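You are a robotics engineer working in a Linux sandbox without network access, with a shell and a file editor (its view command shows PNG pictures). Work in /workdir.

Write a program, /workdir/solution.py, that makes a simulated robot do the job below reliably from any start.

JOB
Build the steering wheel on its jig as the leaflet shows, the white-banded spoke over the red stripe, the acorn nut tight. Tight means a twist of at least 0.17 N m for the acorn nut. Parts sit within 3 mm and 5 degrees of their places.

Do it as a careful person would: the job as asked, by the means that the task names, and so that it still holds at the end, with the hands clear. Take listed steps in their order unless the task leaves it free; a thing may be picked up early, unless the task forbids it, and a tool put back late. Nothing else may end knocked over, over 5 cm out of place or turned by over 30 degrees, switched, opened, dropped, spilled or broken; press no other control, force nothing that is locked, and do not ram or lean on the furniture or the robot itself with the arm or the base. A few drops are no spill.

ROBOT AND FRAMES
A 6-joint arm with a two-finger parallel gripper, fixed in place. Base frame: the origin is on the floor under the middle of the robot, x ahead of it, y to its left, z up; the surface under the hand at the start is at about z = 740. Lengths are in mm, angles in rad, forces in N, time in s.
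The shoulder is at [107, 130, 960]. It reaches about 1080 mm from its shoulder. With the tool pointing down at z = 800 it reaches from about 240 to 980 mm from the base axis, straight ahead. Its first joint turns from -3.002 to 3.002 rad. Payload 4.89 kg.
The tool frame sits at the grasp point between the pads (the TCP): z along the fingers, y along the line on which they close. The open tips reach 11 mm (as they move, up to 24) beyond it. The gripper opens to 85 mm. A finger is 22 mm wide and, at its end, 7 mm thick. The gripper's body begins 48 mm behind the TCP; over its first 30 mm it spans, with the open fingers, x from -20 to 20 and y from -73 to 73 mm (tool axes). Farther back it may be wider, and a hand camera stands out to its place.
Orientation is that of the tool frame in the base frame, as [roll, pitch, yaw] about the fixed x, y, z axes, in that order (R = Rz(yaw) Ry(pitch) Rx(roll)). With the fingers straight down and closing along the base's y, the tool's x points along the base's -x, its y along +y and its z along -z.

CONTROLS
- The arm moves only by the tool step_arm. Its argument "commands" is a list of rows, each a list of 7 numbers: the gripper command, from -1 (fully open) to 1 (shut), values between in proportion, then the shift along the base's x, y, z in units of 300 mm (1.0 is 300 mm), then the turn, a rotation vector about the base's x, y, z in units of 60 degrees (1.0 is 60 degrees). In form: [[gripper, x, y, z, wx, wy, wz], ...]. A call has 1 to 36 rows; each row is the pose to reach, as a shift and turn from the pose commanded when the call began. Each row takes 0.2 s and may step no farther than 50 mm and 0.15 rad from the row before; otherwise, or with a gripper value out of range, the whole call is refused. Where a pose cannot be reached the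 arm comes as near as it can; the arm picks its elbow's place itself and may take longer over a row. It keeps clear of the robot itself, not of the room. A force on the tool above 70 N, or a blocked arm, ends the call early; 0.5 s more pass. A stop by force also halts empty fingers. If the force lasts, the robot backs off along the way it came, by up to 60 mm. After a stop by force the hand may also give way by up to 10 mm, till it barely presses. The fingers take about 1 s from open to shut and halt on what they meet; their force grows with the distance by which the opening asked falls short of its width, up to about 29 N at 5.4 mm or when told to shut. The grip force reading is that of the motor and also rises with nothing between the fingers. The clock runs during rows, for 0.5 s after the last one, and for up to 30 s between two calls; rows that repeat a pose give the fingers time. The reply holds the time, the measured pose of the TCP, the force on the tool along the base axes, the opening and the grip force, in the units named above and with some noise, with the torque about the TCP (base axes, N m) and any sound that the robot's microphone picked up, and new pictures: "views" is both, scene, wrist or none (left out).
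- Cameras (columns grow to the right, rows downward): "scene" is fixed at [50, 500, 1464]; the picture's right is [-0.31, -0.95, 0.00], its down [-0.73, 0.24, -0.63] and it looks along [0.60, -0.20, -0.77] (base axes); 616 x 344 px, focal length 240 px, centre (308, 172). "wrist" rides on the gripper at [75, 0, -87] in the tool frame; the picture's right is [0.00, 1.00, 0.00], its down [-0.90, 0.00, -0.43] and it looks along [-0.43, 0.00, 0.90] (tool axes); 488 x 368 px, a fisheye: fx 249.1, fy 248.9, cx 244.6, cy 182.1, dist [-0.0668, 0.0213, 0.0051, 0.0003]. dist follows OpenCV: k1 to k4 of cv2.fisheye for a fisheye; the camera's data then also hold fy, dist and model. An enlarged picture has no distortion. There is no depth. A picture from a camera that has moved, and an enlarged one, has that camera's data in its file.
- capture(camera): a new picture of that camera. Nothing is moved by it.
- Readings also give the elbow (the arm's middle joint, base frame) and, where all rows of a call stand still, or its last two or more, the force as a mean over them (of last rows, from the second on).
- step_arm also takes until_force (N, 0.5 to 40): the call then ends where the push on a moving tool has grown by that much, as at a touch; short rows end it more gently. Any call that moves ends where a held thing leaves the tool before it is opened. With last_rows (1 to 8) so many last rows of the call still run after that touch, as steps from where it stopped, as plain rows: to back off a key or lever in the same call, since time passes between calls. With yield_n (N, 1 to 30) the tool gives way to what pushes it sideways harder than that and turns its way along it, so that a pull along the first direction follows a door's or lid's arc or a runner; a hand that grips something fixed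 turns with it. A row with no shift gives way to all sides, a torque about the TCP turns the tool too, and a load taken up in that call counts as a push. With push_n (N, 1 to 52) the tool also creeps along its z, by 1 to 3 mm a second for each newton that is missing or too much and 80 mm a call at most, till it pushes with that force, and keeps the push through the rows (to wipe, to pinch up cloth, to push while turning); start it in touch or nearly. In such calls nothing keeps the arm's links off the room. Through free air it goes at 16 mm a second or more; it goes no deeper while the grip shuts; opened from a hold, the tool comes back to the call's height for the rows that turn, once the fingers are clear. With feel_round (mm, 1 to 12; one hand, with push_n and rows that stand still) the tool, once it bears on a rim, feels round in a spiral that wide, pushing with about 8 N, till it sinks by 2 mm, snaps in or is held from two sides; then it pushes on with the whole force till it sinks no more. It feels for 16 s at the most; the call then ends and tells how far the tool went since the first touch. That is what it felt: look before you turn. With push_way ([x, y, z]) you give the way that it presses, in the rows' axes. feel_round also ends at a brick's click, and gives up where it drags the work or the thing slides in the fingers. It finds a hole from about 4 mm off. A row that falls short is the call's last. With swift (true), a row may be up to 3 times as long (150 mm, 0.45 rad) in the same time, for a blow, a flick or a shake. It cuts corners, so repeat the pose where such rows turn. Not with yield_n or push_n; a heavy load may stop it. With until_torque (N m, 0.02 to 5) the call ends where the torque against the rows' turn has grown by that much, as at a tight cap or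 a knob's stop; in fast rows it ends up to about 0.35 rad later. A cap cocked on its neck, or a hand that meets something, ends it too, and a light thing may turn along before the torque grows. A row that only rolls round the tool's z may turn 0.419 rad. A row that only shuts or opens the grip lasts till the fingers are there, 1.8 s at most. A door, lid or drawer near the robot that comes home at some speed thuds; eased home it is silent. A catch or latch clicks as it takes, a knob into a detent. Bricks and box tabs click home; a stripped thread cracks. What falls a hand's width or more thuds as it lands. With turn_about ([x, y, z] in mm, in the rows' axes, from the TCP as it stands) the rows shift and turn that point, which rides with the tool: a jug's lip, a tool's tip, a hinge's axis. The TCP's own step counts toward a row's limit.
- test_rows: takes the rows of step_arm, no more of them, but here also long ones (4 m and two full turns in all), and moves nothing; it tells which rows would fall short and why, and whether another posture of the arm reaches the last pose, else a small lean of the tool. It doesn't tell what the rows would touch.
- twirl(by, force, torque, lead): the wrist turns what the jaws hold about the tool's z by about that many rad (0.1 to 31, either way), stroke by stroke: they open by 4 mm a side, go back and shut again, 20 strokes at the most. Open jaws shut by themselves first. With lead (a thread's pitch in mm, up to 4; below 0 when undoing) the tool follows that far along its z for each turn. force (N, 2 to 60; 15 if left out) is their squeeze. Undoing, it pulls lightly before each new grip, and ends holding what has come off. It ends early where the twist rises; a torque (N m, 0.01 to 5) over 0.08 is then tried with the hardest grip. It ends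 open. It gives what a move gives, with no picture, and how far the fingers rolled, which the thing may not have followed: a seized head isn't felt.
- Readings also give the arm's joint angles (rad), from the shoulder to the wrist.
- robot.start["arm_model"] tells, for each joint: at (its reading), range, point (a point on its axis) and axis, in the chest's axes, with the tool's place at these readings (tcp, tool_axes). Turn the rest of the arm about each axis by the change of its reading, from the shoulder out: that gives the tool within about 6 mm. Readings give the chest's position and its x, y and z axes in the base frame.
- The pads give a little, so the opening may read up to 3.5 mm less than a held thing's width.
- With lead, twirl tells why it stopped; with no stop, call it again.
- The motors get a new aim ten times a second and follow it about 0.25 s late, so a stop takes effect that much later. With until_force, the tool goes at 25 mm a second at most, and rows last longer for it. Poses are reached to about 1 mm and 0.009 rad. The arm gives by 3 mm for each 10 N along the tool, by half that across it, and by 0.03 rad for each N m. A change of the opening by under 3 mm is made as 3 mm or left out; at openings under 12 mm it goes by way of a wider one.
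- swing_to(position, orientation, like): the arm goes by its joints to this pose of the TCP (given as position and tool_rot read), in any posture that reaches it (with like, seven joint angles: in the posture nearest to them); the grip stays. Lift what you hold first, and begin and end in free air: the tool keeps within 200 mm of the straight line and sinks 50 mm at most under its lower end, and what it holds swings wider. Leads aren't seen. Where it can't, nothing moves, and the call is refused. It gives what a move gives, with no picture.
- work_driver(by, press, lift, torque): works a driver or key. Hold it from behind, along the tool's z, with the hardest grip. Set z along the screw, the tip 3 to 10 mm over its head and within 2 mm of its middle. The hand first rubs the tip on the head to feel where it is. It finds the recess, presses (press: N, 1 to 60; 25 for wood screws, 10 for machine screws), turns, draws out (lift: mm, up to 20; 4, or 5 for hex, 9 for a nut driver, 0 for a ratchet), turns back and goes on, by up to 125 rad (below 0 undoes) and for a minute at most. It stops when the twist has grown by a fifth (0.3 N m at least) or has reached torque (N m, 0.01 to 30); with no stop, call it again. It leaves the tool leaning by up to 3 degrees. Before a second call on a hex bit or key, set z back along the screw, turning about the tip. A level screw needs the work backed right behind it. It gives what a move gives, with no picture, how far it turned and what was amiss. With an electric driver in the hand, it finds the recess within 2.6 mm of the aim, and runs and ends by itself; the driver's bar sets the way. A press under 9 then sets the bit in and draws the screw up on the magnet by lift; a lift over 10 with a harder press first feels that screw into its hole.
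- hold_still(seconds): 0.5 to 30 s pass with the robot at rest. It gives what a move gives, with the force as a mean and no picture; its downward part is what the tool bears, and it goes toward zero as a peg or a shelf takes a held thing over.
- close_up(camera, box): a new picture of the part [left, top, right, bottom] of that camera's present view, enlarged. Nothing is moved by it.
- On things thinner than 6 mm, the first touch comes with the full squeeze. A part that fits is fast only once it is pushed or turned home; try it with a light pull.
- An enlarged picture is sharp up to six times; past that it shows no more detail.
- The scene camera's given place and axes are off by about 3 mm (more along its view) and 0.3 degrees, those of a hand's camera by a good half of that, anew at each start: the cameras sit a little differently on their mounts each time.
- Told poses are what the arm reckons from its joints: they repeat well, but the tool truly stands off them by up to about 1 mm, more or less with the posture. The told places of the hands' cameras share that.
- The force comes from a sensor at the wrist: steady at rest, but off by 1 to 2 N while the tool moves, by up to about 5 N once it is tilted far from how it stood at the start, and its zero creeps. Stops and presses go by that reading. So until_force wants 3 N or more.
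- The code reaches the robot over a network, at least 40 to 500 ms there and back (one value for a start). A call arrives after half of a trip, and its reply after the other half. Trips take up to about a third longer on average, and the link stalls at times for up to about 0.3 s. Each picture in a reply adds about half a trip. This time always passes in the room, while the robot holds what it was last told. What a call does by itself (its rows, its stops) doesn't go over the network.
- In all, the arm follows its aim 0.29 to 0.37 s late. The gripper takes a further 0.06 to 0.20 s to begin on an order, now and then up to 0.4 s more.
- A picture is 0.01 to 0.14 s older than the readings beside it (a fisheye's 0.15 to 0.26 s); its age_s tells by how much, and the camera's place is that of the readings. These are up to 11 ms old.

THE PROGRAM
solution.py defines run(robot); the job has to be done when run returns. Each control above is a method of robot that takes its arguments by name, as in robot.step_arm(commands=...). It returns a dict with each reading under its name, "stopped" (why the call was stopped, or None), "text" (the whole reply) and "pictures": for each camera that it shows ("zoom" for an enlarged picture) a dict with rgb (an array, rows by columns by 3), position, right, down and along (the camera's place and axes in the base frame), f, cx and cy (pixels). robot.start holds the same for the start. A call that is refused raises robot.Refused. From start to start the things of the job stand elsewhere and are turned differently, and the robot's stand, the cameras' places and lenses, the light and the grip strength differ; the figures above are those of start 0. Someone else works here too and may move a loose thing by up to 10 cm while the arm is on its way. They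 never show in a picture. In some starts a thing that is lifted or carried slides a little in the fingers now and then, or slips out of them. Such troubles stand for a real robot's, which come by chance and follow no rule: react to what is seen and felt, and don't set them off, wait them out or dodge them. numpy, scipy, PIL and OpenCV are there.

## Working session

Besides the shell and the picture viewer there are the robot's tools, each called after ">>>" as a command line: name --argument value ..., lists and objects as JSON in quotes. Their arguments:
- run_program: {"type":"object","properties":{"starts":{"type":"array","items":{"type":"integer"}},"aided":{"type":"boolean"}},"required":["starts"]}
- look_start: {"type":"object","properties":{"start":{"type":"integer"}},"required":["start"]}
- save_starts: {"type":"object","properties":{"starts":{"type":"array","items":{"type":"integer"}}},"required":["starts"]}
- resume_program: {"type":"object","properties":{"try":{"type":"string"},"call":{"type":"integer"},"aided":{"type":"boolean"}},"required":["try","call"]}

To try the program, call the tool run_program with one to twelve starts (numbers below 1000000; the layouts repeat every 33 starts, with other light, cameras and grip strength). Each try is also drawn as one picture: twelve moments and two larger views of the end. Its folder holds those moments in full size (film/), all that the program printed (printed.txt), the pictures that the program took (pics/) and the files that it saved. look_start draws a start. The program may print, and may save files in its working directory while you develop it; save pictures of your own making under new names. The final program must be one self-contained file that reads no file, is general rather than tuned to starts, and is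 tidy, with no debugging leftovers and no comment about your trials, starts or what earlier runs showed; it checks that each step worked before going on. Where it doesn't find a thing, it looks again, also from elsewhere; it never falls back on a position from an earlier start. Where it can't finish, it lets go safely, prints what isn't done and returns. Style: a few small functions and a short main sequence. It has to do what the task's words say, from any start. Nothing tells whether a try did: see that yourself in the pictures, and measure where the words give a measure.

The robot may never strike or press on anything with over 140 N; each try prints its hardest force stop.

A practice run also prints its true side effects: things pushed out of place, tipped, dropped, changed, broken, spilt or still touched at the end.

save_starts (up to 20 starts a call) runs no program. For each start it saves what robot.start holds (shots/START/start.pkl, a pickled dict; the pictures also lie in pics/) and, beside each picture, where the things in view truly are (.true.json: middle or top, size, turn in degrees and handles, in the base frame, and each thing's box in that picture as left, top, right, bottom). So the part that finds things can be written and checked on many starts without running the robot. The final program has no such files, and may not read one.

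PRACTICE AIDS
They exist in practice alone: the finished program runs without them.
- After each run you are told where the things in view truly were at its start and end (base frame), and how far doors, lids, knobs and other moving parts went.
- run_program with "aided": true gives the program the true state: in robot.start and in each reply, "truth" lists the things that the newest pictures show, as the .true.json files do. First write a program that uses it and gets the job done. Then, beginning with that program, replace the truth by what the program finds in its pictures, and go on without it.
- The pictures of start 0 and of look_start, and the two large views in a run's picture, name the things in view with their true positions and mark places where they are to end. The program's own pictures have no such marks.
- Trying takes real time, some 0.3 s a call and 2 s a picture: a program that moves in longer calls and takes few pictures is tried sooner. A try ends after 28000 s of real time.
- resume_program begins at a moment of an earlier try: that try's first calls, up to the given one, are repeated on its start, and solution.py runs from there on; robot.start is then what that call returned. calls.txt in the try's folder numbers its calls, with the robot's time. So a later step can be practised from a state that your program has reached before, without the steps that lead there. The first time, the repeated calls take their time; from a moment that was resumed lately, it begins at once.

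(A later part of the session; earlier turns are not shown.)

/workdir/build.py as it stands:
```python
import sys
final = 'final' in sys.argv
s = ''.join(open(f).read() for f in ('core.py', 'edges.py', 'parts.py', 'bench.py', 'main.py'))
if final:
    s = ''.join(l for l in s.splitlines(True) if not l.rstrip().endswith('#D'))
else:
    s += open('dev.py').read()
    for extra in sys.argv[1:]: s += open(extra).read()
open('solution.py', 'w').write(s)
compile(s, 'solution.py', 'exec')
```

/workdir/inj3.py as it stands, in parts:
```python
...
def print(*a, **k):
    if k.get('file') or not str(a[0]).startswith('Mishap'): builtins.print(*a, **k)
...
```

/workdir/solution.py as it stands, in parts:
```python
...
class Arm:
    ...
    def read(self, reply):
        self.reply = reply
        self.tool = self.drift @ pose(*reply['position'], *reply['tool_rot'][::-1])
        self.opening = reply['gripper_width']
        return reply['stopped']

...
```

>>> run_program --starts '[778,808,732,842,764,663,794,834,809,832]'

```text
start 778: the program ran to its end; ended at 1099 s after 392 calls; force stops 0; side effects: none; picture: runs/042_start778/film.png
truly, at the start (base frame, mm): king spoke middle [343.0, 585.0, 749.0], turned 137.0 degrees; wheel spoke middle [611.0, 661.0, 749.0], turned -36.0 degrees; wheel spoke middle [530.0, 538.0, 749.0], turned -147.0 degrees; wheel spoke middle [461.0, 676.0, 749.0], turned 136.0 degrees; wheel spoke middle [244.0, 497.0, 749.0], turned 147.0 degrees; wheel spoke middle [338.0, 682.0, 749.0], turned 138.0 degrees; rim felloe middle [664.0, 119.0, 749.0], turned 38.0 degrees; rim felloe middle [854.0, 31.0, 749.0], turned 36.0 degrees; rim felloe middle [727.0, 187.0, 749.0], turned 46.0 degrees; rim felloe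 middle [1002.0, 258.0, 749.0], turned -42.0 degrees; rim felloe middle [832.0, 238.0, 749.0], turned 34.0 degrees; rim felloe middle [1019.0, 69.0, 749.0], turned -134.0 degrees; hub plate middle [903.0, 322.0, 748.0], turned 66.0 degrees; acorn nut middle [806.0, 480.0, 753.0], turned -55.0 degrees
truly, at the end (base frame, mm): king spoke middle [691.0, 479.0, 769.0], turned 45.0 degrees; wheel spoke middle [515.0, 432.0, 769.0], turned 165.0 degrees; wheel spoke middle [590.0, 506.0, 769.0], turned 105.0 degrees; wheel spoke middle [542.0, 330.0, 769.0], turned -135.0 degrees; wheel spoke middle [644.0, 303.0, 769.0], turned -75.0 degrees; wheel spoke middle [718.0, 377.0, 769.0], turned -15.0 degrees; rim felloe middle [512.0, 433.0, 778.0], turned 165.0 degrees; rim felloe middle [541.0, 328.0, 778.0], turned -134.0 degrees; rim felloe middle [693.0, 481.0, 778.0], turned 45.0 degrees; rim felloe middle [644.0, 301.0, 778.0], turned -75.0 degrees; rim felloe middle [589.0, 508.0, 778.0], turned 105.0 degrees; rim felloe middle [720.0, 377.0, 778.0], turned -15.0 degrees; hub plate middle [617.0, 405.0, 785.0], turned 61.0 degrees; acorn nut middle [617.0, 404.0, 806.0], turned -92.0 degrees

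start 808: the program ran to its end; ended at 1039 s after 402 calls; force stops 0; side effects: none; picture: runs/042_start808/film.png
truly, at the start (base frame, mm): king spoke middle [267.0, 507.0, 749.0], turned -50.0 degrees; wheel spoke middle [275.0, 364.0, 749.0], turned 171.0 degrees; wheel spoke middle [504.0, 634.0, 749.0], turned 154.0 degrees; wheel spoke middle [706.0, 408.0, 749.0], turned 142.0 degrees; wheel spoke middle [477.0, 499.0, 749.0], turned -74.0 degrees; wheel spoke middle [362.0, 258.0, 749.0], turned -131.0 degrees; rim felloe middle [628.0, -76.0, 749.0], turned -81.0 degrees; rim felloe middle [870.0, -207.0, 749.0], turned 102.0 degrees; rim felloe middle [676.0, 32.0, 749.0], turned 49.0 degrees; rim felloe middle [1011.0, 31.0, 749.0], turned -38.0 degrees; rim felloe middle [753.0, 103.0, 749.0], turned 69.0 degrees; rim felloe middle [812.0, -64.0, 749.0], turned 7.0 degrees; hub plate middle [812.0, 223.0, 748.0], turned 85.0 degrees; acorn nut middle [869.0, 129.0, 753.0], turned 39.0 degrees
truly, at the end (base frame, mm): king spoke middle [656.0, 302.0, 769.0], turned 45.0 degrees; wheel spoke middle [608.0, 126.0, 769.0], turned -75.0 degrees; wheel spoke middle [683.0, 200.0, 769.0], turned -15.0 degrees; wheel spoke middle [507.0, 153.0, 769.0], turned -135.0 degrees; wheel spoke middle [480.0, 255.0, 769.0], turned 165.0 degrees; wheel spoke middle [554.0, 329.0, 769.0], turned 105.0 degrees; rim felloe middle [554.0, 332.0, 778.0], turned 105.0 degrees; rim felloe middle [609.0, 123.0, 778.0], turned -75.0 degrees; rim felloe middle [477.0, 255.0, 778.0], turned 166.0 degrees; rim felloe middle [684.0, 200.0, 778.0], turned -15.0 degrees; rim felloe middle [657.0, 303.0, 778.0], turned 45.0 degrees; rim felloe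 middle [505.0, 152.0, 778.0], turned -135.0 degrees; hub plate middle [581.0, 228.0, 785.0], turned 80.0 degrees; acorn nut middle [581.0, 228.0, 806.0], turned 13.0 degrees
Mishap: the felloe is not in the fingers.

start 732: the program ran to its end; ended at 1240 s after 527 calls; force stops 0; side effects: none; picture: runs/042_start732/film.png
truly, at the start (base frame, mm): king spoke middle [719.0, 453.0, 749.0], turned -24.0 degrees; wheel spoke middle [447.0, 410.0, 749.0], turned 129.0 degrees; wheel spoke middle [238.0, 342.0, 749.0], turned -51.0 degrees; wheel spoke middle [536.0, 521.0, 749.0], turned -119.0 degrees; wheel spoke middle [306.0, 341.0, 749.0], turned 135.0 degrees; wheel spoke middle [330.0, 427.0, 749.0], turned 130.0 degrees; rim felloe middle [641.0, 38.0, 749.0], turned 51.0 degrees; rim felloe middle [1036.0, -200.0, 749.0], turned -163.0 degrees; rim felloe middle [805.0, 36.0, 749.0], turned 49.0 degrees; rim felloe middle [858.0, -143.0, 749.0], turned 48.0 degrees; rim felloe middle [879.0, 120.0, 749.0], turned 143.0 degrees; rim felloe middle [941.0, -73.0, 749.0], turned 35.0 degrees; hub plate middle [847.0, 256.0, 748.0], turned 36.0 degrees; acorn nut middle [969.0, 5.0, 753.0], turned 163.0 degrees
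truly, at the end (base frame, mm): king spoke middle [726.0, 302.0, 769.0], turned 45.0 degrees; wheel spoke middle [625.0, 329.0, 769.0], turned 105.0 degrees; wheel spoke middle [680.0, 126.0, 769.0], turned -75.0 degrees; wheel spoke middle [551.0, 254.0, 769.0], turned 165.0 degrees; wheel spoke middle [578.0, 154.0, 769.0], turned -135.0 degrees; wheel spoke middle [753.0, 200.0, 769.0], turned -15.0 degrees; rim felloe middle [727.0, 304.0, 778.0], turned 44.0 degrees; rim felloe middle [755.0, 200.0, 778.0], turned -16.0 degrees; rim felloe middle [624.0, 331.0, 778.0], turned 105.0 degrees; rim felloe middle [680.0, 124.0, 778.0], turned -75.0 degrees; rim felloe middle [548.0, 255.0, 778.0], turned 166.0 degrees; rim felloe middle [576.0, 151.0, 778.0], turned -135.0 degrees; hub plate middle [652.0, 228.0, 785.0], turned 30.0 degrees; acorn nut middle [652.0, 228.0, 806.0], turned 12.0 degrees
Mishap: the arm was stopped on its way: stopped in row 35: the held thing left the tool; the commanded pose is now the measured one.
Mishap: the felloe is not in the fingers.
Mishap: the arm was stopped on its way: stopped in row 10: the held thing left the tool; the commanded pose is now the measured one.
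Mishap: the arm was stopped on its way: stopped in row 7: the held thing left the tool; the commanded pose is now the measured one.

start 842: the program ran to its end; ended at 1060 s after 401 calls; force stops 0; side effects: none; picture: runs/042_start842/film.png
truly, at the start (base frame, mm): king spoke middle [401.0, 301.0, 749.0], turned 31.0 degrees; wheel spoke middle [280.0, 486.0, 749.0], turned -17.0 degrees; wheel spoke middle [506.0, 565.0, 749.0], turned -34.0 degrees; wheel spoke middle [767.0, 254.0, 749.0], turned -45.0 degrees; wheel spoke middle [316.0, 156.0, 749.0], turned 144.0 degrees; wheel spoke middle [241.0, 361.0, 749.0], turned -48.0 degrees; rim felloe middle [626.0, -117.0, 749.0], turned 32.0 degrees; rim felloe middle [740.0, -222.0, 749.0], turned -121.0 degrees; rim felloe middle [717.0, -82.0, 749.0], turned 45.0 degrees; rim felloe middle [853.0, -194.0, 749.0], turned 52.0 degrees; rim felloe middle [757.0, -32.0, 749.0], turned 47.0 degrees; rim felloe middle [1002.0, 109.0, 749.0], turned -112.0 degrees; hub plate middle [794.0, 93.0, 748.0], turned 165.0 degrees; acorn nut middle [938.0, -86.0, 753.0], turned -137.0 degrees
truly, at the end (base frame, mm): king spoke middle [655.0, 231.0, 769.0], turned 45.0 degrees; wheel spoke middle [682.0, 130.0, 769.0], turned -15.0 degrees; wheel spoke middle [608.0, 56.0, 769.0], turned -75.0 degrees; wheel spoke middle [480.0, 184.0, 769.0], turned 165.0 degrees; wheel spoke middle [554.0, 257.0, 769.0], turned 105.0 degrees; wheel spoke middle [507.0, 83.0, 769.0], turned -135.0 degrees; rim felloe middle [478.0, 184.0, 778.0], turned 165.0 degrees; rim felloe middle [505.0, 81.0, 778.0], turned -135.0 degrees; rim felloe middle [553.0, 261.0, 778.0], turned 104.0 degrees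; rim felloe middle [685.0, 130.0, 778.0], turned -15.0 degrees; rim felloe middle [657.0, 233.0, 778.0], turned 45.0 degrees; rim felloe middle [609.0, 54.0, 778.0], turned -75.0 degrees; hub plate middle [582.0, 157.0, 785.0], turned 168.0 degrees; acorn nut middle [581.0, 157.0, 806.0], turned -177.0 degrees

start 764: the program ran to its end; ended at 930 s after 387 calls; force stops 0; side effects: none; picture: runs/042_start764/film.png
truly, at the start (base frame, mm): king spoke middle [378.0, 346.0, 749.0], turned 38.0 degrees; wheel spoke middle [431.0, 138.0, 749.0], turned 123.0 degrees; wheel spoke middle [532.0, 473.0, 749.0], turned -145.0 degrees; wheel spoke middle [427.0, 597.0, 749.0], turned 144.0 degrees; wheel spoke middle [199.0, 366.0, 749.0], turned 140.0 degrees; wheel spoke middle [300.0, 460.0, 749.0], turned 154.0 degrees; rim felloe middle [577.0, -14.0, 749.0], turned 28.0 degrees; rim felloe middle [706.0, -173.0, 749.0], turned -111.0 degrees; rim felloe middle [642.0, 81.0, 749.0], turned 75.0 degrees; rim felloe middle [823.0, -104.0, 749.0], turned 111.0 degrees; rim felloe middle [746.0, 273.0, 749.0], turned 141.0 degrees; rim felloe middle [962.0, -23.0, 749.0], turned -145.0 degrees; hub plate middle [786.0, 144.0, 748.0], turned 120.0 degrees; acorn nut middle [759.0, -9.0, 753.0], turned 36.0 degrees
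truly, at the end (base frame, mm): king spoke middle [620.0, 338.0, 769.0], turned 45.0 degrees; wheel spoke middle [445.0, 290.0, 769.0], turned 165.0 degrees; wheel spoke middle [518.0, 365.0, 769.0], turned 105.0 degrees; wheel spoke middle [648.0, 235.0, 769.0], turned -15.0 degrees; wheel spoke middle [573.0, 162.0, 769.0], turned -75.0 degrees; wheel spoke middle [472.0, 189.0, 769.0], turned -135.0 degrees; rim felloe middle [622.0, 340.0, 778.0], turned 45.0 degrees; rim felloe middle [470.0, 187.0, 778.0], turned -136.0 degrees; rim felloe middle [518.0, 368.0, 778.0], turned 105.0 degrees; rim felloe middle [573.0, 160.0, 778.0], turned -75.0 degrees; rim felloe middle [442.0, 290.0, 778.0], turned 165.0 degrees; rim felloe middle [649.0, 235.0, 778.0], turned -15.0 degrees; hub plate middle [546.0, 264.0, 785.0], turned 119.0 degrees; acorn nut middle [546.0, 263.0, 806.0], turned 16.0 degrees

start 663: the program ran to its end; ended at 933 s after 392 calls; force stops 0; side effects: none; picture: runs/042_start663/film.png
truly, at the start (base frame, mm): king spoke middle [213.0, 507.0, 749.0], turned 113.0 degrees; wheel spoke middle [301.0, 357.0, 749.0], turned -140.0 degrees; wheel spoke middle [270.0, 566.0, 749.0], turned 130.0 degrees; wheel spoke middle [405.0, 634.0, 749.0], turned 171.0 degrees; wheel spoke middle [495.0, 516.0, 749.0], turned -126.0 degrees; wheel spoke middle [107.0, 480.0, 749.0], turned 147.0 degrees; rim felloe middle [552.0, 26.0, 749.0], turned 70.0 degrees; rim felloe middle [685.0, -87.0, 749.0], turned 57.0 degrees; rim felloe middle [634.0, 80.0, 749.0], turned 47.0 degrees; rim felloe middle [755.0, -51.0, 749.0], turned 45.0 degrees; rim felloe middle [698.0, 111.0, 749.0], turned 46.0 degrees; rim felloe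 middle [858.0, -3.0, 749.0], turned -8.0 degrees; hub plate middle [748.0, 269.0, 748.0], turned 108.0 degrees; acorn nut middle [896.0, 159.0, 753.0], turned 62.0 degrees
truly, at the end (base frame, mm): king spoke middle [585.0, 373.0, 769.0], turned 45.0 degrees; wheel spoke middle [409.0, 326.0, 769.0], turned 165.0 degrees; wheel spoke middle [436.0, 224.0, 769.0], turned -135.0 degrees; wheel spoke middle [538.0, 197.0, 769.0], turned -75.0 degrees; wheel spoke middle [484.0, 399.0, 769.0], turned 105.0 degrees; wheel spoke middle [612.0, 271.0, 769.0], turned -15.0 degrees; rim felloe middle [407.0, 326.0, 778.0], turned 165.0 degrees; rim felloe middle [539.0, 195.0, 778.0], turned -75.0 degrees; rim felloe middle [586.0, 375.0, 778.0], turned 45.0 degrees; rim felloe middle [435.0, 223.0, 778.0], turned -135.0 degrees; rim felloe middle [483.0, 402.0, 778.0], turned 105.0 degrees; rim felloe middle [615.0, 271.0, 778.0], turned -15.0 degrees; hub plate middle [511.0, 299.0, 785.0], turned 112.0 degrees; acorn nut middle [511.0, 298.0, 806.0], turned 23.0 degrees
Mishap: the felloe is not in the fingers.

start 794: the program ran to its end; ended at 1025 s after 398 calls; force stops 0; side effects: none; picture: runs/042_start794/film.png
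truly, at the start (base frame, mm): king spoke middle [250.0, 548.0, 749.0], turned -65.0 degrees; wheel spoke middle [327.0, 357.0, 749.0], turned 30.0 degrees; wheel spoke middle [357.0, 755.0, 749.0], turned -144.0 degrees; wheel spoke middle [455.0, 532.0, 749.0], turned -148.0 degrees; wheel spoke middle [231.0, 455.0, 749.0], turned -36.0 degrees; wheel spoke middle [457.0, 730.0, 749.0], turned -117.0 degrees; rim felloe middle [481.0, 140.0, 749.0], turned 33.0 degrees; rim felloe middle [736.0, -70.0, 749.0], turned 45.0 degrees; rim felloe middle [648.0, 162.0, 749.0], turned 82.0 degrees; rim felloe middle [747.0, 40.0, 749.0], turned -152.0 degrees; rim felloe middle [703.0, 436.0, 749.0], turned -110.0 degrees; rim felloe middle [895.0, 11.0, 749.0], turned -133.0 degrees; hub plate middle [841.0, 179.0, 748.0], turned 146.0 degrees; acorn nut middle [704.0, -123.0, 753.0], turned 36.0 degrees
truly, at the end (base frame, mm): king spoke middle [620.0, 408.0, 769.0], turned 45.0 degrees; wheel spoke middle [518.0, 435.0, 769.0], turned 105.0 degrees; wheel spoke middle [647.0, 307.0, 769.0], turned -15.0 degrees; wheel spoke middle [444.0, 361.0, 769.0], turned 165.0 degrees; wheel spoke middle [472.0, 260.0, 769.0], turned -135.0 degrees; wheel spoke middle [573.0, 232.0, 769.0], turned -75.0 degrees; rim felloe middle [622.0, 409.0, 778.0], turned 45.0 degrees; rim felloe middle [574.0, 230.0, 778.0], turned -75.0 degrees; rim felloe middle [443.0, 362.0, 778.0], turned 165.0 degrees; rim felloe middle [470.0, 258.0, 778.0], turned -135.0 degrees; rim felloe middle [518.0, 438.0, 778.0], turned 105.0 degrees; rim felloe middle [649.0, 306.0, 778.0], turned -15.0 degrees; hub plate middle [546.0, 334.0, 785.0], turned 152.0 degrees; acorn nut middle [546.0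, 334.0, 806.0], turned 25.0 degrees

start 834: the program ran to its end; ended at 1133 s after 422 calls; force stops 0; side effects: none; picture: runs/042_start834/film.png
truly, at the start (base frame, mm): king spoke middle [346.0, 292.0, 749.0], turned 137.0 degrees; wheel spoke middle [365.0, 442.0, 749.0], turned 136.0 degrees; wheel spoke middle [444.0, 576.0, 749.0], turned -94.0 degrees; wheel spoke middle [604.0, 374.0, 749.0], turned -33.0 degrees; wheel spoke middle [390.0, 102.0, 749.0], turned -65.0 degrees; wheel spoke middle [234.0, 306.0, 749.0], turned 136.0 degrees; rim felloe middle [911.0, 69.0, 749.0], turned -85.0 degrees; rim felloe middle [823.0, -327.0, 749.0], turned 11.0 degrees; rim felloe middle [595.0, -42.0, 749.0], turned 118.0 degrees; rim felloe middle [745.0, -176.0, 749.0], turned 28.0 degrees; rim felloe middle [701.0, -65.0, 749.0], turned -48.0 degrees; rim felloe middle [915.0, -150.0, 749.0], turned -4.0 degrees; hub plate middle [779.0, 157.0, 748.0], turned 25.0 degrees; acorn nut middle [796.0, -55.0, 753.0], turned -60.0 degrees
truly, at the end (base frame, mm): king spoke middle [656.0, 231.0, 769.0], turned 45.0 degrees; wheel spoke middle [507.0, 83.0, 769.0], turned -135.0 degrees; wheel spoke middle [683.0, 130.0, 769.0], turned -15.0 degrees; wheel spoke middle [480.0, 184.0, 769.0], turned 165.0 degrees; wheel spoke middle [554.0, 258.0, 769.0], turned 105.0 degrees; wheel spoke middle [609.0, 55.0, 769.0], turned -75.0 degrees; rim felloe middle [478.0, 185.0, 778.0], turned 164.0 degrees; rim felloe middle [684.0, 129.0, 778.0], turned -15.0 degrees; rim felloe middle [553.0, 261.0, 778.0], turned 104.0 degrees; rim felloe middle [506.0, 82.0, 778.0], turned -135.0 degrees; rim felloe middle [657.0, 233.0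, 778.0], turned 45.0 degrees; rim felloe middle [609.0, 53.0, 778.0], turned -74.0 degrees; hub plate middle [582.0, 157.0, 785.0], turned 28.0 degrees; acorn nut middle [581.0, 157.0, 806.0], turned -113.0 degrees
Mishap: the arm was stopped on its way: stopped in row 6: the held thing left the tool; the commanded pose is now the measured one.

start 809: the program ran to its end; ended at 1134 s after 409 calls; force stops 0; side effects: none; picture: runs/042_start809/film.png
truly, at the start (base frame, mm): king spoke middle [401.0, 301.0, 749.0], turned 31.0 degrees; wheel spoke middle [280.0, 486.0, 749.0], turned -17.0 degrees; wheel spoke middle [506.0, 565.0, 749.0], turned -34.0 degrees; wheel spoke middle [767.0, 254.0, 749.0], turned -45.0 degrees; wheel spoke middle [316.0, 156.0, 749.0], turned 144.0 degrees; wheel spoke middle [241.0, 361.0, 749.0], turned -48.0 degrees; rim felloe middle [626.0, -117.0, 749.0], turned 32.0 degrees; rim felloe middle [740.0, -222.0, 749.0], turned -121.0 degrees; rim felloe middle [717.0, -82.0, 749.0], turned 45.0 degrees; rim felloe middle [853.0, -194.0, 749.0], turned 52.0 degrees; rim felloe middle [757.0, -32.0, 749.0], turned 47.0 degrees; rim felloe middle [1002.0, 109.0, 749.0], turned -112.0 degrees; hub plate middle [794.0, 93.0, 748.0], turned 165.0 degrees; acorn nut middle [938.0, -86.0, 753.0], turned -137.0 degrees
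truly, at the end (base frame, mm): king spoke middle [656.0, 231.0, 769.0], turned 45.0 degrees; wheel spoke middle [683.0, 130.0, 769.0], turned -15.0 degrees; wheel spoke middle [608.0, 55.0, 769.0], turned -75.0 degrees; wheel spoke middle [481.0, 184.0, 769.0], turned 165.0 degrees; wheel spoke middle [554.0, 258.0, 769.0], turned 105.0 degrees; wheel spoke middle [507.0, 83.0, 769.0], turned -135.0 degrees; rim felloe middle [478.0, 184.0, 778.0], turned 165.0 degrees; rim felloe middle [505.0, 81.0, 778.0], turned -135.0 degrees; rim felloe middle [553.0, 261.0, 778.0], turned 106.0 degrees; rim felloe middle [685.0, 130.0, 778.0], turned -15.0 degrees; rim felloe middle [658.0, 233.0, 778.0], turned 45.0 degrees; rim felloe middle [609.0, 52.0, 778.0], turned -75.0 degrees; hub plate middle [581.0, 157.0, 785.0], turned 165.0 degrees; acorn nut middle [581.0, 157.0, 806.0], turned -175.0 degrees

start 832: the program ran to its end; ended at 966 s after 396 calls; force stops 0; side effects: none; picture: runs/042_start832/film.png
truly, at the start (base frame, mm): king spoke middle [314.0, 463.0, 749.0], turned -24.0 degrees; wheel spoke middle [272.0, 403.0, 749.0], turned -47.0 degrees; wheel spoke middle [447.0, 464.0, 749.0], turned 145.0 degrees; wheel spoke middle [567.0, 475.0, 749.0], turned 133.0 degrees; wheel spoke middle [404.0, 249.0, 749.0], turned -82.0 degrees; wheel spoke middle [169.0, 380.0, 749.0], turned 137.0 degrees; rim felloe middle [785.0, -62.0, 749.0], turned 25.0 degrees; rim felloe middle [753.0, -185.0, 749.0], turned 53.0 degrees; rim felloe middle [751.0, 98.0, 749.0], turned -35.0 degrees; rim felloe middle [890.0, -235.0, 749.0], turned 141.0 degrees; rim felloe middle [863.0, 87.0, 749.0], turned -54.0 degrees; rim felloe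 middle [992.0, -100.0, 749.0], turned -125.0 degrees; hub plate middle [557.0, 3.0, 748.0], turned -107.0 degrees; acorn nut middle [1017.0, 97.0, 753.0], turned -136.0 degrees; leaflet middle [914.0, 395.0, 873.0], turned -39.0 degrees
truly, at the end (base frame, mm): king spoke middle [691.0, 267.0, 769.0], turned 45.0 degrees; wheel spoke middle [644.0, 91.0, 769.0], turned -75.0 degrees; wheel spoke middle [543.0, 118.0, 769.0], turned -135.0 degrees; wheel spoke middle [516.0, 219.0, 769.0], turned 165.0 degrees; wheel spoke middle [590.0, 293.0, 769.0], turned 105.0 degrees; wheel spoke middle [718.0, 165.0, 769.0], turned -15.0 degrees; rim felloe middle [589.0, 296.0, 778.0], turned 105.0 degrees; rim felloe middle [541.0, 116.0, 778.0], turned -136.0 degrees; rim felloe middle [512.0, 220.0, 778.0], turned 165.0 degrees; rim felloe middle [721.0, 165.0, 778.0], turned -15.0 degrees; rim felloe middle [692.0, 268.0, 778.0], turned 45.0 degrees; rim felloe middle [645.0, 88.0, 778.0], turned -75.0 degrees; hub plate middle [617.0, 193.0, 785.0], turned -102.0 degrees; acorn nut middle [617.0, 192.0, 806.0], turned 7.0 degrees
```

```bash
cd /workdir && python build.py final && wc -l solution.py && awk 'length>120{print FILENAME": "FNR}' solution.py; grep -nE "#D|note\(|keep\(|inject|checkpoint|dump\(|open\(|pickle|truth|\.seen|sleep" solution.py; grep -n "#" solution.py; grep -n "print(" solution.py; python -m pyflakes solution.py 2>&1 | head; python - <<'E'
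import ast,re
s=open('solution.py').read(); t=ast.parse(s)
names=[n.name for n in ast.walk(t) if isinstance(n,(ast.FunctionDef,ast.ClassDef))]+[x.id for n in t.body if isinstance(n,ast.Assign) for tg in n.targets for x in ast.walk(tg) if isinstance(x,ast.Name)]
print('unused:',[n for n in names if len(re.findall(r'\b'+n+r'\b',s))<2])
print('longest:',sorted(((n.end_lineno-n.lineno+1,n.name) for n in ast.walk(t) if isinstance(n,ast.FunctionDef)),reverse=True)[:5])
E
for s in 778 808 732 842 764 663 794 834 809 832; do echo "$s: $(grep -E 'twirl' runs/042_start$s/dev.txt | tail -1 | cut -c1-140) | $(grep pressed runs/042_start$s/dev.txt | tail -1)"; done
```

```text
1354 solution.py
20:# ---------------------------------------------------------------- poses
89:# ---------------------------------------------------------------- pictures
144:# ---------------------------------------------------------------- the arm
222:# ---------------------------------------------------------------- the jig
268:# ---------------------------------------------------------------- edge models and their fit
401:# ---------------------------------------------------------------- the parts (z = 0 is the underside)
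475:# ---------------------------------------------------------------- finding parts
646:# ---------------------------------------------------------------- the work place
843:# ---------------------------------------------------------------- taking and moving parts
1056:# ---------------------------------------------------------------- fitting parts
1173:# ---------------------------------------------------------------- the job
1333:            print(f'Mishap: {mishap}.')
1353:        print(f'Not done: {left} ({trouble}).')
python3.13: No module named pyflakes
unused: []
longest: [(36, 'fit'), (27, 'find_in_hand'), (26, 'find_jig'), (22, 'refine'), (22, 'engage')]
778:   twirl [-0.6  0.2  1.8] the twist at the wrist rose to the torque asked for 37.2 |   pressed 0.6 True 
808:   twirl [-0.2 -0.4  1.3] the twist at the wrist rose to the torque asked for 37.5 |   pressed -1.1 True 
732:   twirl [-0.7  0.8 -0.9] the twist at the wrist rose to the torque asked for 37.5 |   pressed -0.3 True 
842:   twirl [-0.6 -0.1  3.3] the twist at the wrist rose to the torque asked for 37.6 |   pressed -0.3 True 
764:   twirl [ 0.4 -0.7 -0.6] the twist at the wrist rose to the torque asked for 37.2 |   pressed -0.6 True 
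663:   twirl [-1.9  0.4  3.1] the twist at the wrist rose to the torque asked for 37.7 |   pressed -0.3 True 
794:   twirl [-1.4  0.5  0.5] the twist at the wrist rose to the torque asked for 37.2 |   pressed -0.6 True 
834:   twirl [0.6 0.2 1.2] the twist at the wrist rose to the torque asked for 37.2 |   pressed -0.1 True 
809:   twirl [0.2 0.5 1.7] the twist at the wrist rose to the torque asked for 37.8 |   pressed -0.3 True 
832:   twirl [ 0.8 -0.9  2.5] the twist at the wrist rose to the torque asked for 37.5 |   pressed 0.1 True 
```

```bash
cd /workdir && sed -n '/^def find_in_hand/,/^def grasp/p;/^GAP_PARALLAX/,/^def check_built/p;/^def build/,$p' solution.py
```

```text
def find_in_hand(arm, part):
    """Measures how the part sits in the fingers: as it did, sunk between them, shifted and swung, or along its bow."""
    check_grip(arm, part)
    view, kind = arm.look(), part.kind
    pads = pose(z=tip_length(kind.width) - 6)
    frame, to_pads = arm.tool @ pads, inv(part.hold @ pads)
    edges = moved(to_pads, kind.edges)
    sunk = search(view, edges, frame, 0, 0, span(8, 1) + 6, 0, 0, 0)
    swung = search(view, edges, frame, span(9, 1.5), 0, span(7.5, 1.5) + 4.5, 0, span(0.24, 0.03), 0)
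    level = [1, 0.5, 0.15, 0.002, 0.002, 0.006]
    guesses = [(0, frame, level), (0.05, sunk, [0.4, 0.5, 1, 0.002, 0.003, 0.006]),
               (0.1, swung, [2, 0.5, 1, 0.002, 0.03, 0.006])]
    if kind is FELLOE:
        centre = to_pads @ pose(-114)
        slid = search(view, moved(inv(centre), edges), frame @ centre, 0, 0, 0, 0, 0, span(0.12, 0.012))
        guesses.append((0.1, slid @ inv(centre), level))
    results = []
    for handicap, guess, doubt in guesses:
        found, _, share = fit([view], edges, guess, doubt, (2, 1.4, 1, 0.7, 0.5, 0.5))
        shift = np.linalg.norm(apply(found, edges[:, :3]) - apply(frame, edges[:, :3]), axis=1).max()
        if not handicap or shift > 2.8:
            results.append((share - handicap, share, found))
    _, share, found = max(results, key=lambda result: result[0])
    if share < 0.4 or (inv(frame) @ found)[2, 2] < np.cos(0.12):
        raise Trouble(f'the {kind.name} does not sit in the fingers as it should')
    part.pose = found @ to_pads
    part.hold = inv(part.pose) @ arm.tool


def grasp(bench, part, hold, opening):
GAP_PARALLAX, GAP_RADII = 0.046, np.array([63, 80])


def feel(bench, part):
    """Sets the shut finger tips on the stray part, and so learns how high it lies."""
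    touch = pose(*part.pose[:2, 3], TABLE + part.kind.height + tip_length(0), facing_robot(part.pose[:3, 3])) @ DOWN
    bench.travel(raised(touch, 70))
    part.pose = raised(part.pose, max(0, press(bench.arm, touch, 70)))


def drag_to_middle(bench, nut):
    """Draws the nut to the middle of its gap between two spokes; gives the only grip that there is room for."""
    place = nut.pose[:2, 3] + GAP_PARALLAX * (nut.pose - bench.before.camera)[:2, 3]
    outward = place - bench.jig[:2, 3]
    nut.pose[:2, 3] = bench.jig[:2, 3] + outward * np.clip(1, *GAP_RADII / np.linalg.norm(outward))
    feel(bench, nut)
    start, middle = bench.arm.tool, raised(bench.between_spokes(nut, 76), 12)
    bench.arm.follow(line(start, pose(*middle[:2, 3] - place) @ start, 1.5), push_n=3)
    nut.pose = middle
    ways = [pose(z=8 + tip_length(24), yaw=yaw) @ DOWN for yaw in (0, np.pi)]
    return min(ways, key=lambda hold: abs(posture(middle @ hold)[1])), 38


def fetch_stray(bench, part):
    """Takes a part that lies askew and lays it on the bench."""
    arm, (x, y, _) = bench.arm, (part.pose - bench.jig)[:3, 3]
    if part.kind is NUT:
        part.pose = pose(*part.pose[:3, 3], np.arctan2(y, x) - np.pi / 6)
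    part.king = part.kind is SPOKE and not any(other.king for other in bench.loose + bench.built)
    part.sag, grip = 35, None
    if part.kind is NUT and 50 < np.hypot(x, y) < 95:
        grip = drag_to_middle(bench, part)
    else:
        feel(bench, part)
    let_go(arm)
    if part.kind in (SPOKE, FELLOE):
        sharpen(arm.look(), part)
    grip = grip or choose_grip(bench, part, bench.obstacles(2, part), LEANS)
    if grip:
        grasp(bench, part, *grip)
        set_down(bench, part)
    elif np.hypot(x, y) < 220:
        raise Trouble(f'the {part.kind.name} lies on the jig where it cannot be gripped')


def check_built(bench):
def build(bench):
    """Works on the first open step until none is left, or until it gets no farther."""
    trouble, most_built, rounds = None, 0, 0
    while open_steps(bench):
        most_built, rounds = max(most_built, len(bench.built)), 0 if len(bench.built) > most_built else rounds + 1
        if rounds > PATIENCE:
            raise trouble or Trouble('the part could not be brought to its place')
        try:
            if trouble:
                recover(bench)
            if rounds % 4 == 3:
                bench.survey()
            trouble, step = None, open_steps(bench)[0]
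            part, grip, action = approach(bench, step)
            grasp(bench, part, *grip)
            action(bench, part, step.seat if part.kind is step.kind else None)
        except Trouble as mishap:
            print(f'Mishap: {mishap}.')
            trouble = mishap


def withdraw(arm):
    """Lowers what may still be held till it rests, lets go and takes the hand clear."""
    if arm.grip > 0.9 and arm.opening > 5:
        arm.move(at_height(arm.tool, TABLE), step=5, until_force=4)
    if arm.tool[2, 3] < TABLE + 220:
        let_go(arm)
        arm.move(at_height(arm.tool, TABLE + 280))


def run(robot):
    arm, bench = Arm(robot), None
    try:
        bench = Bench(arm)
        build(bench)
    except Trouble as trouble:
        left = ', '.join(step.name for step in open_steps(bench)) if bench else 'the whole wheel'
        print(f'Not done: {left} ({trouble}).')
    withdraw(arm)
```

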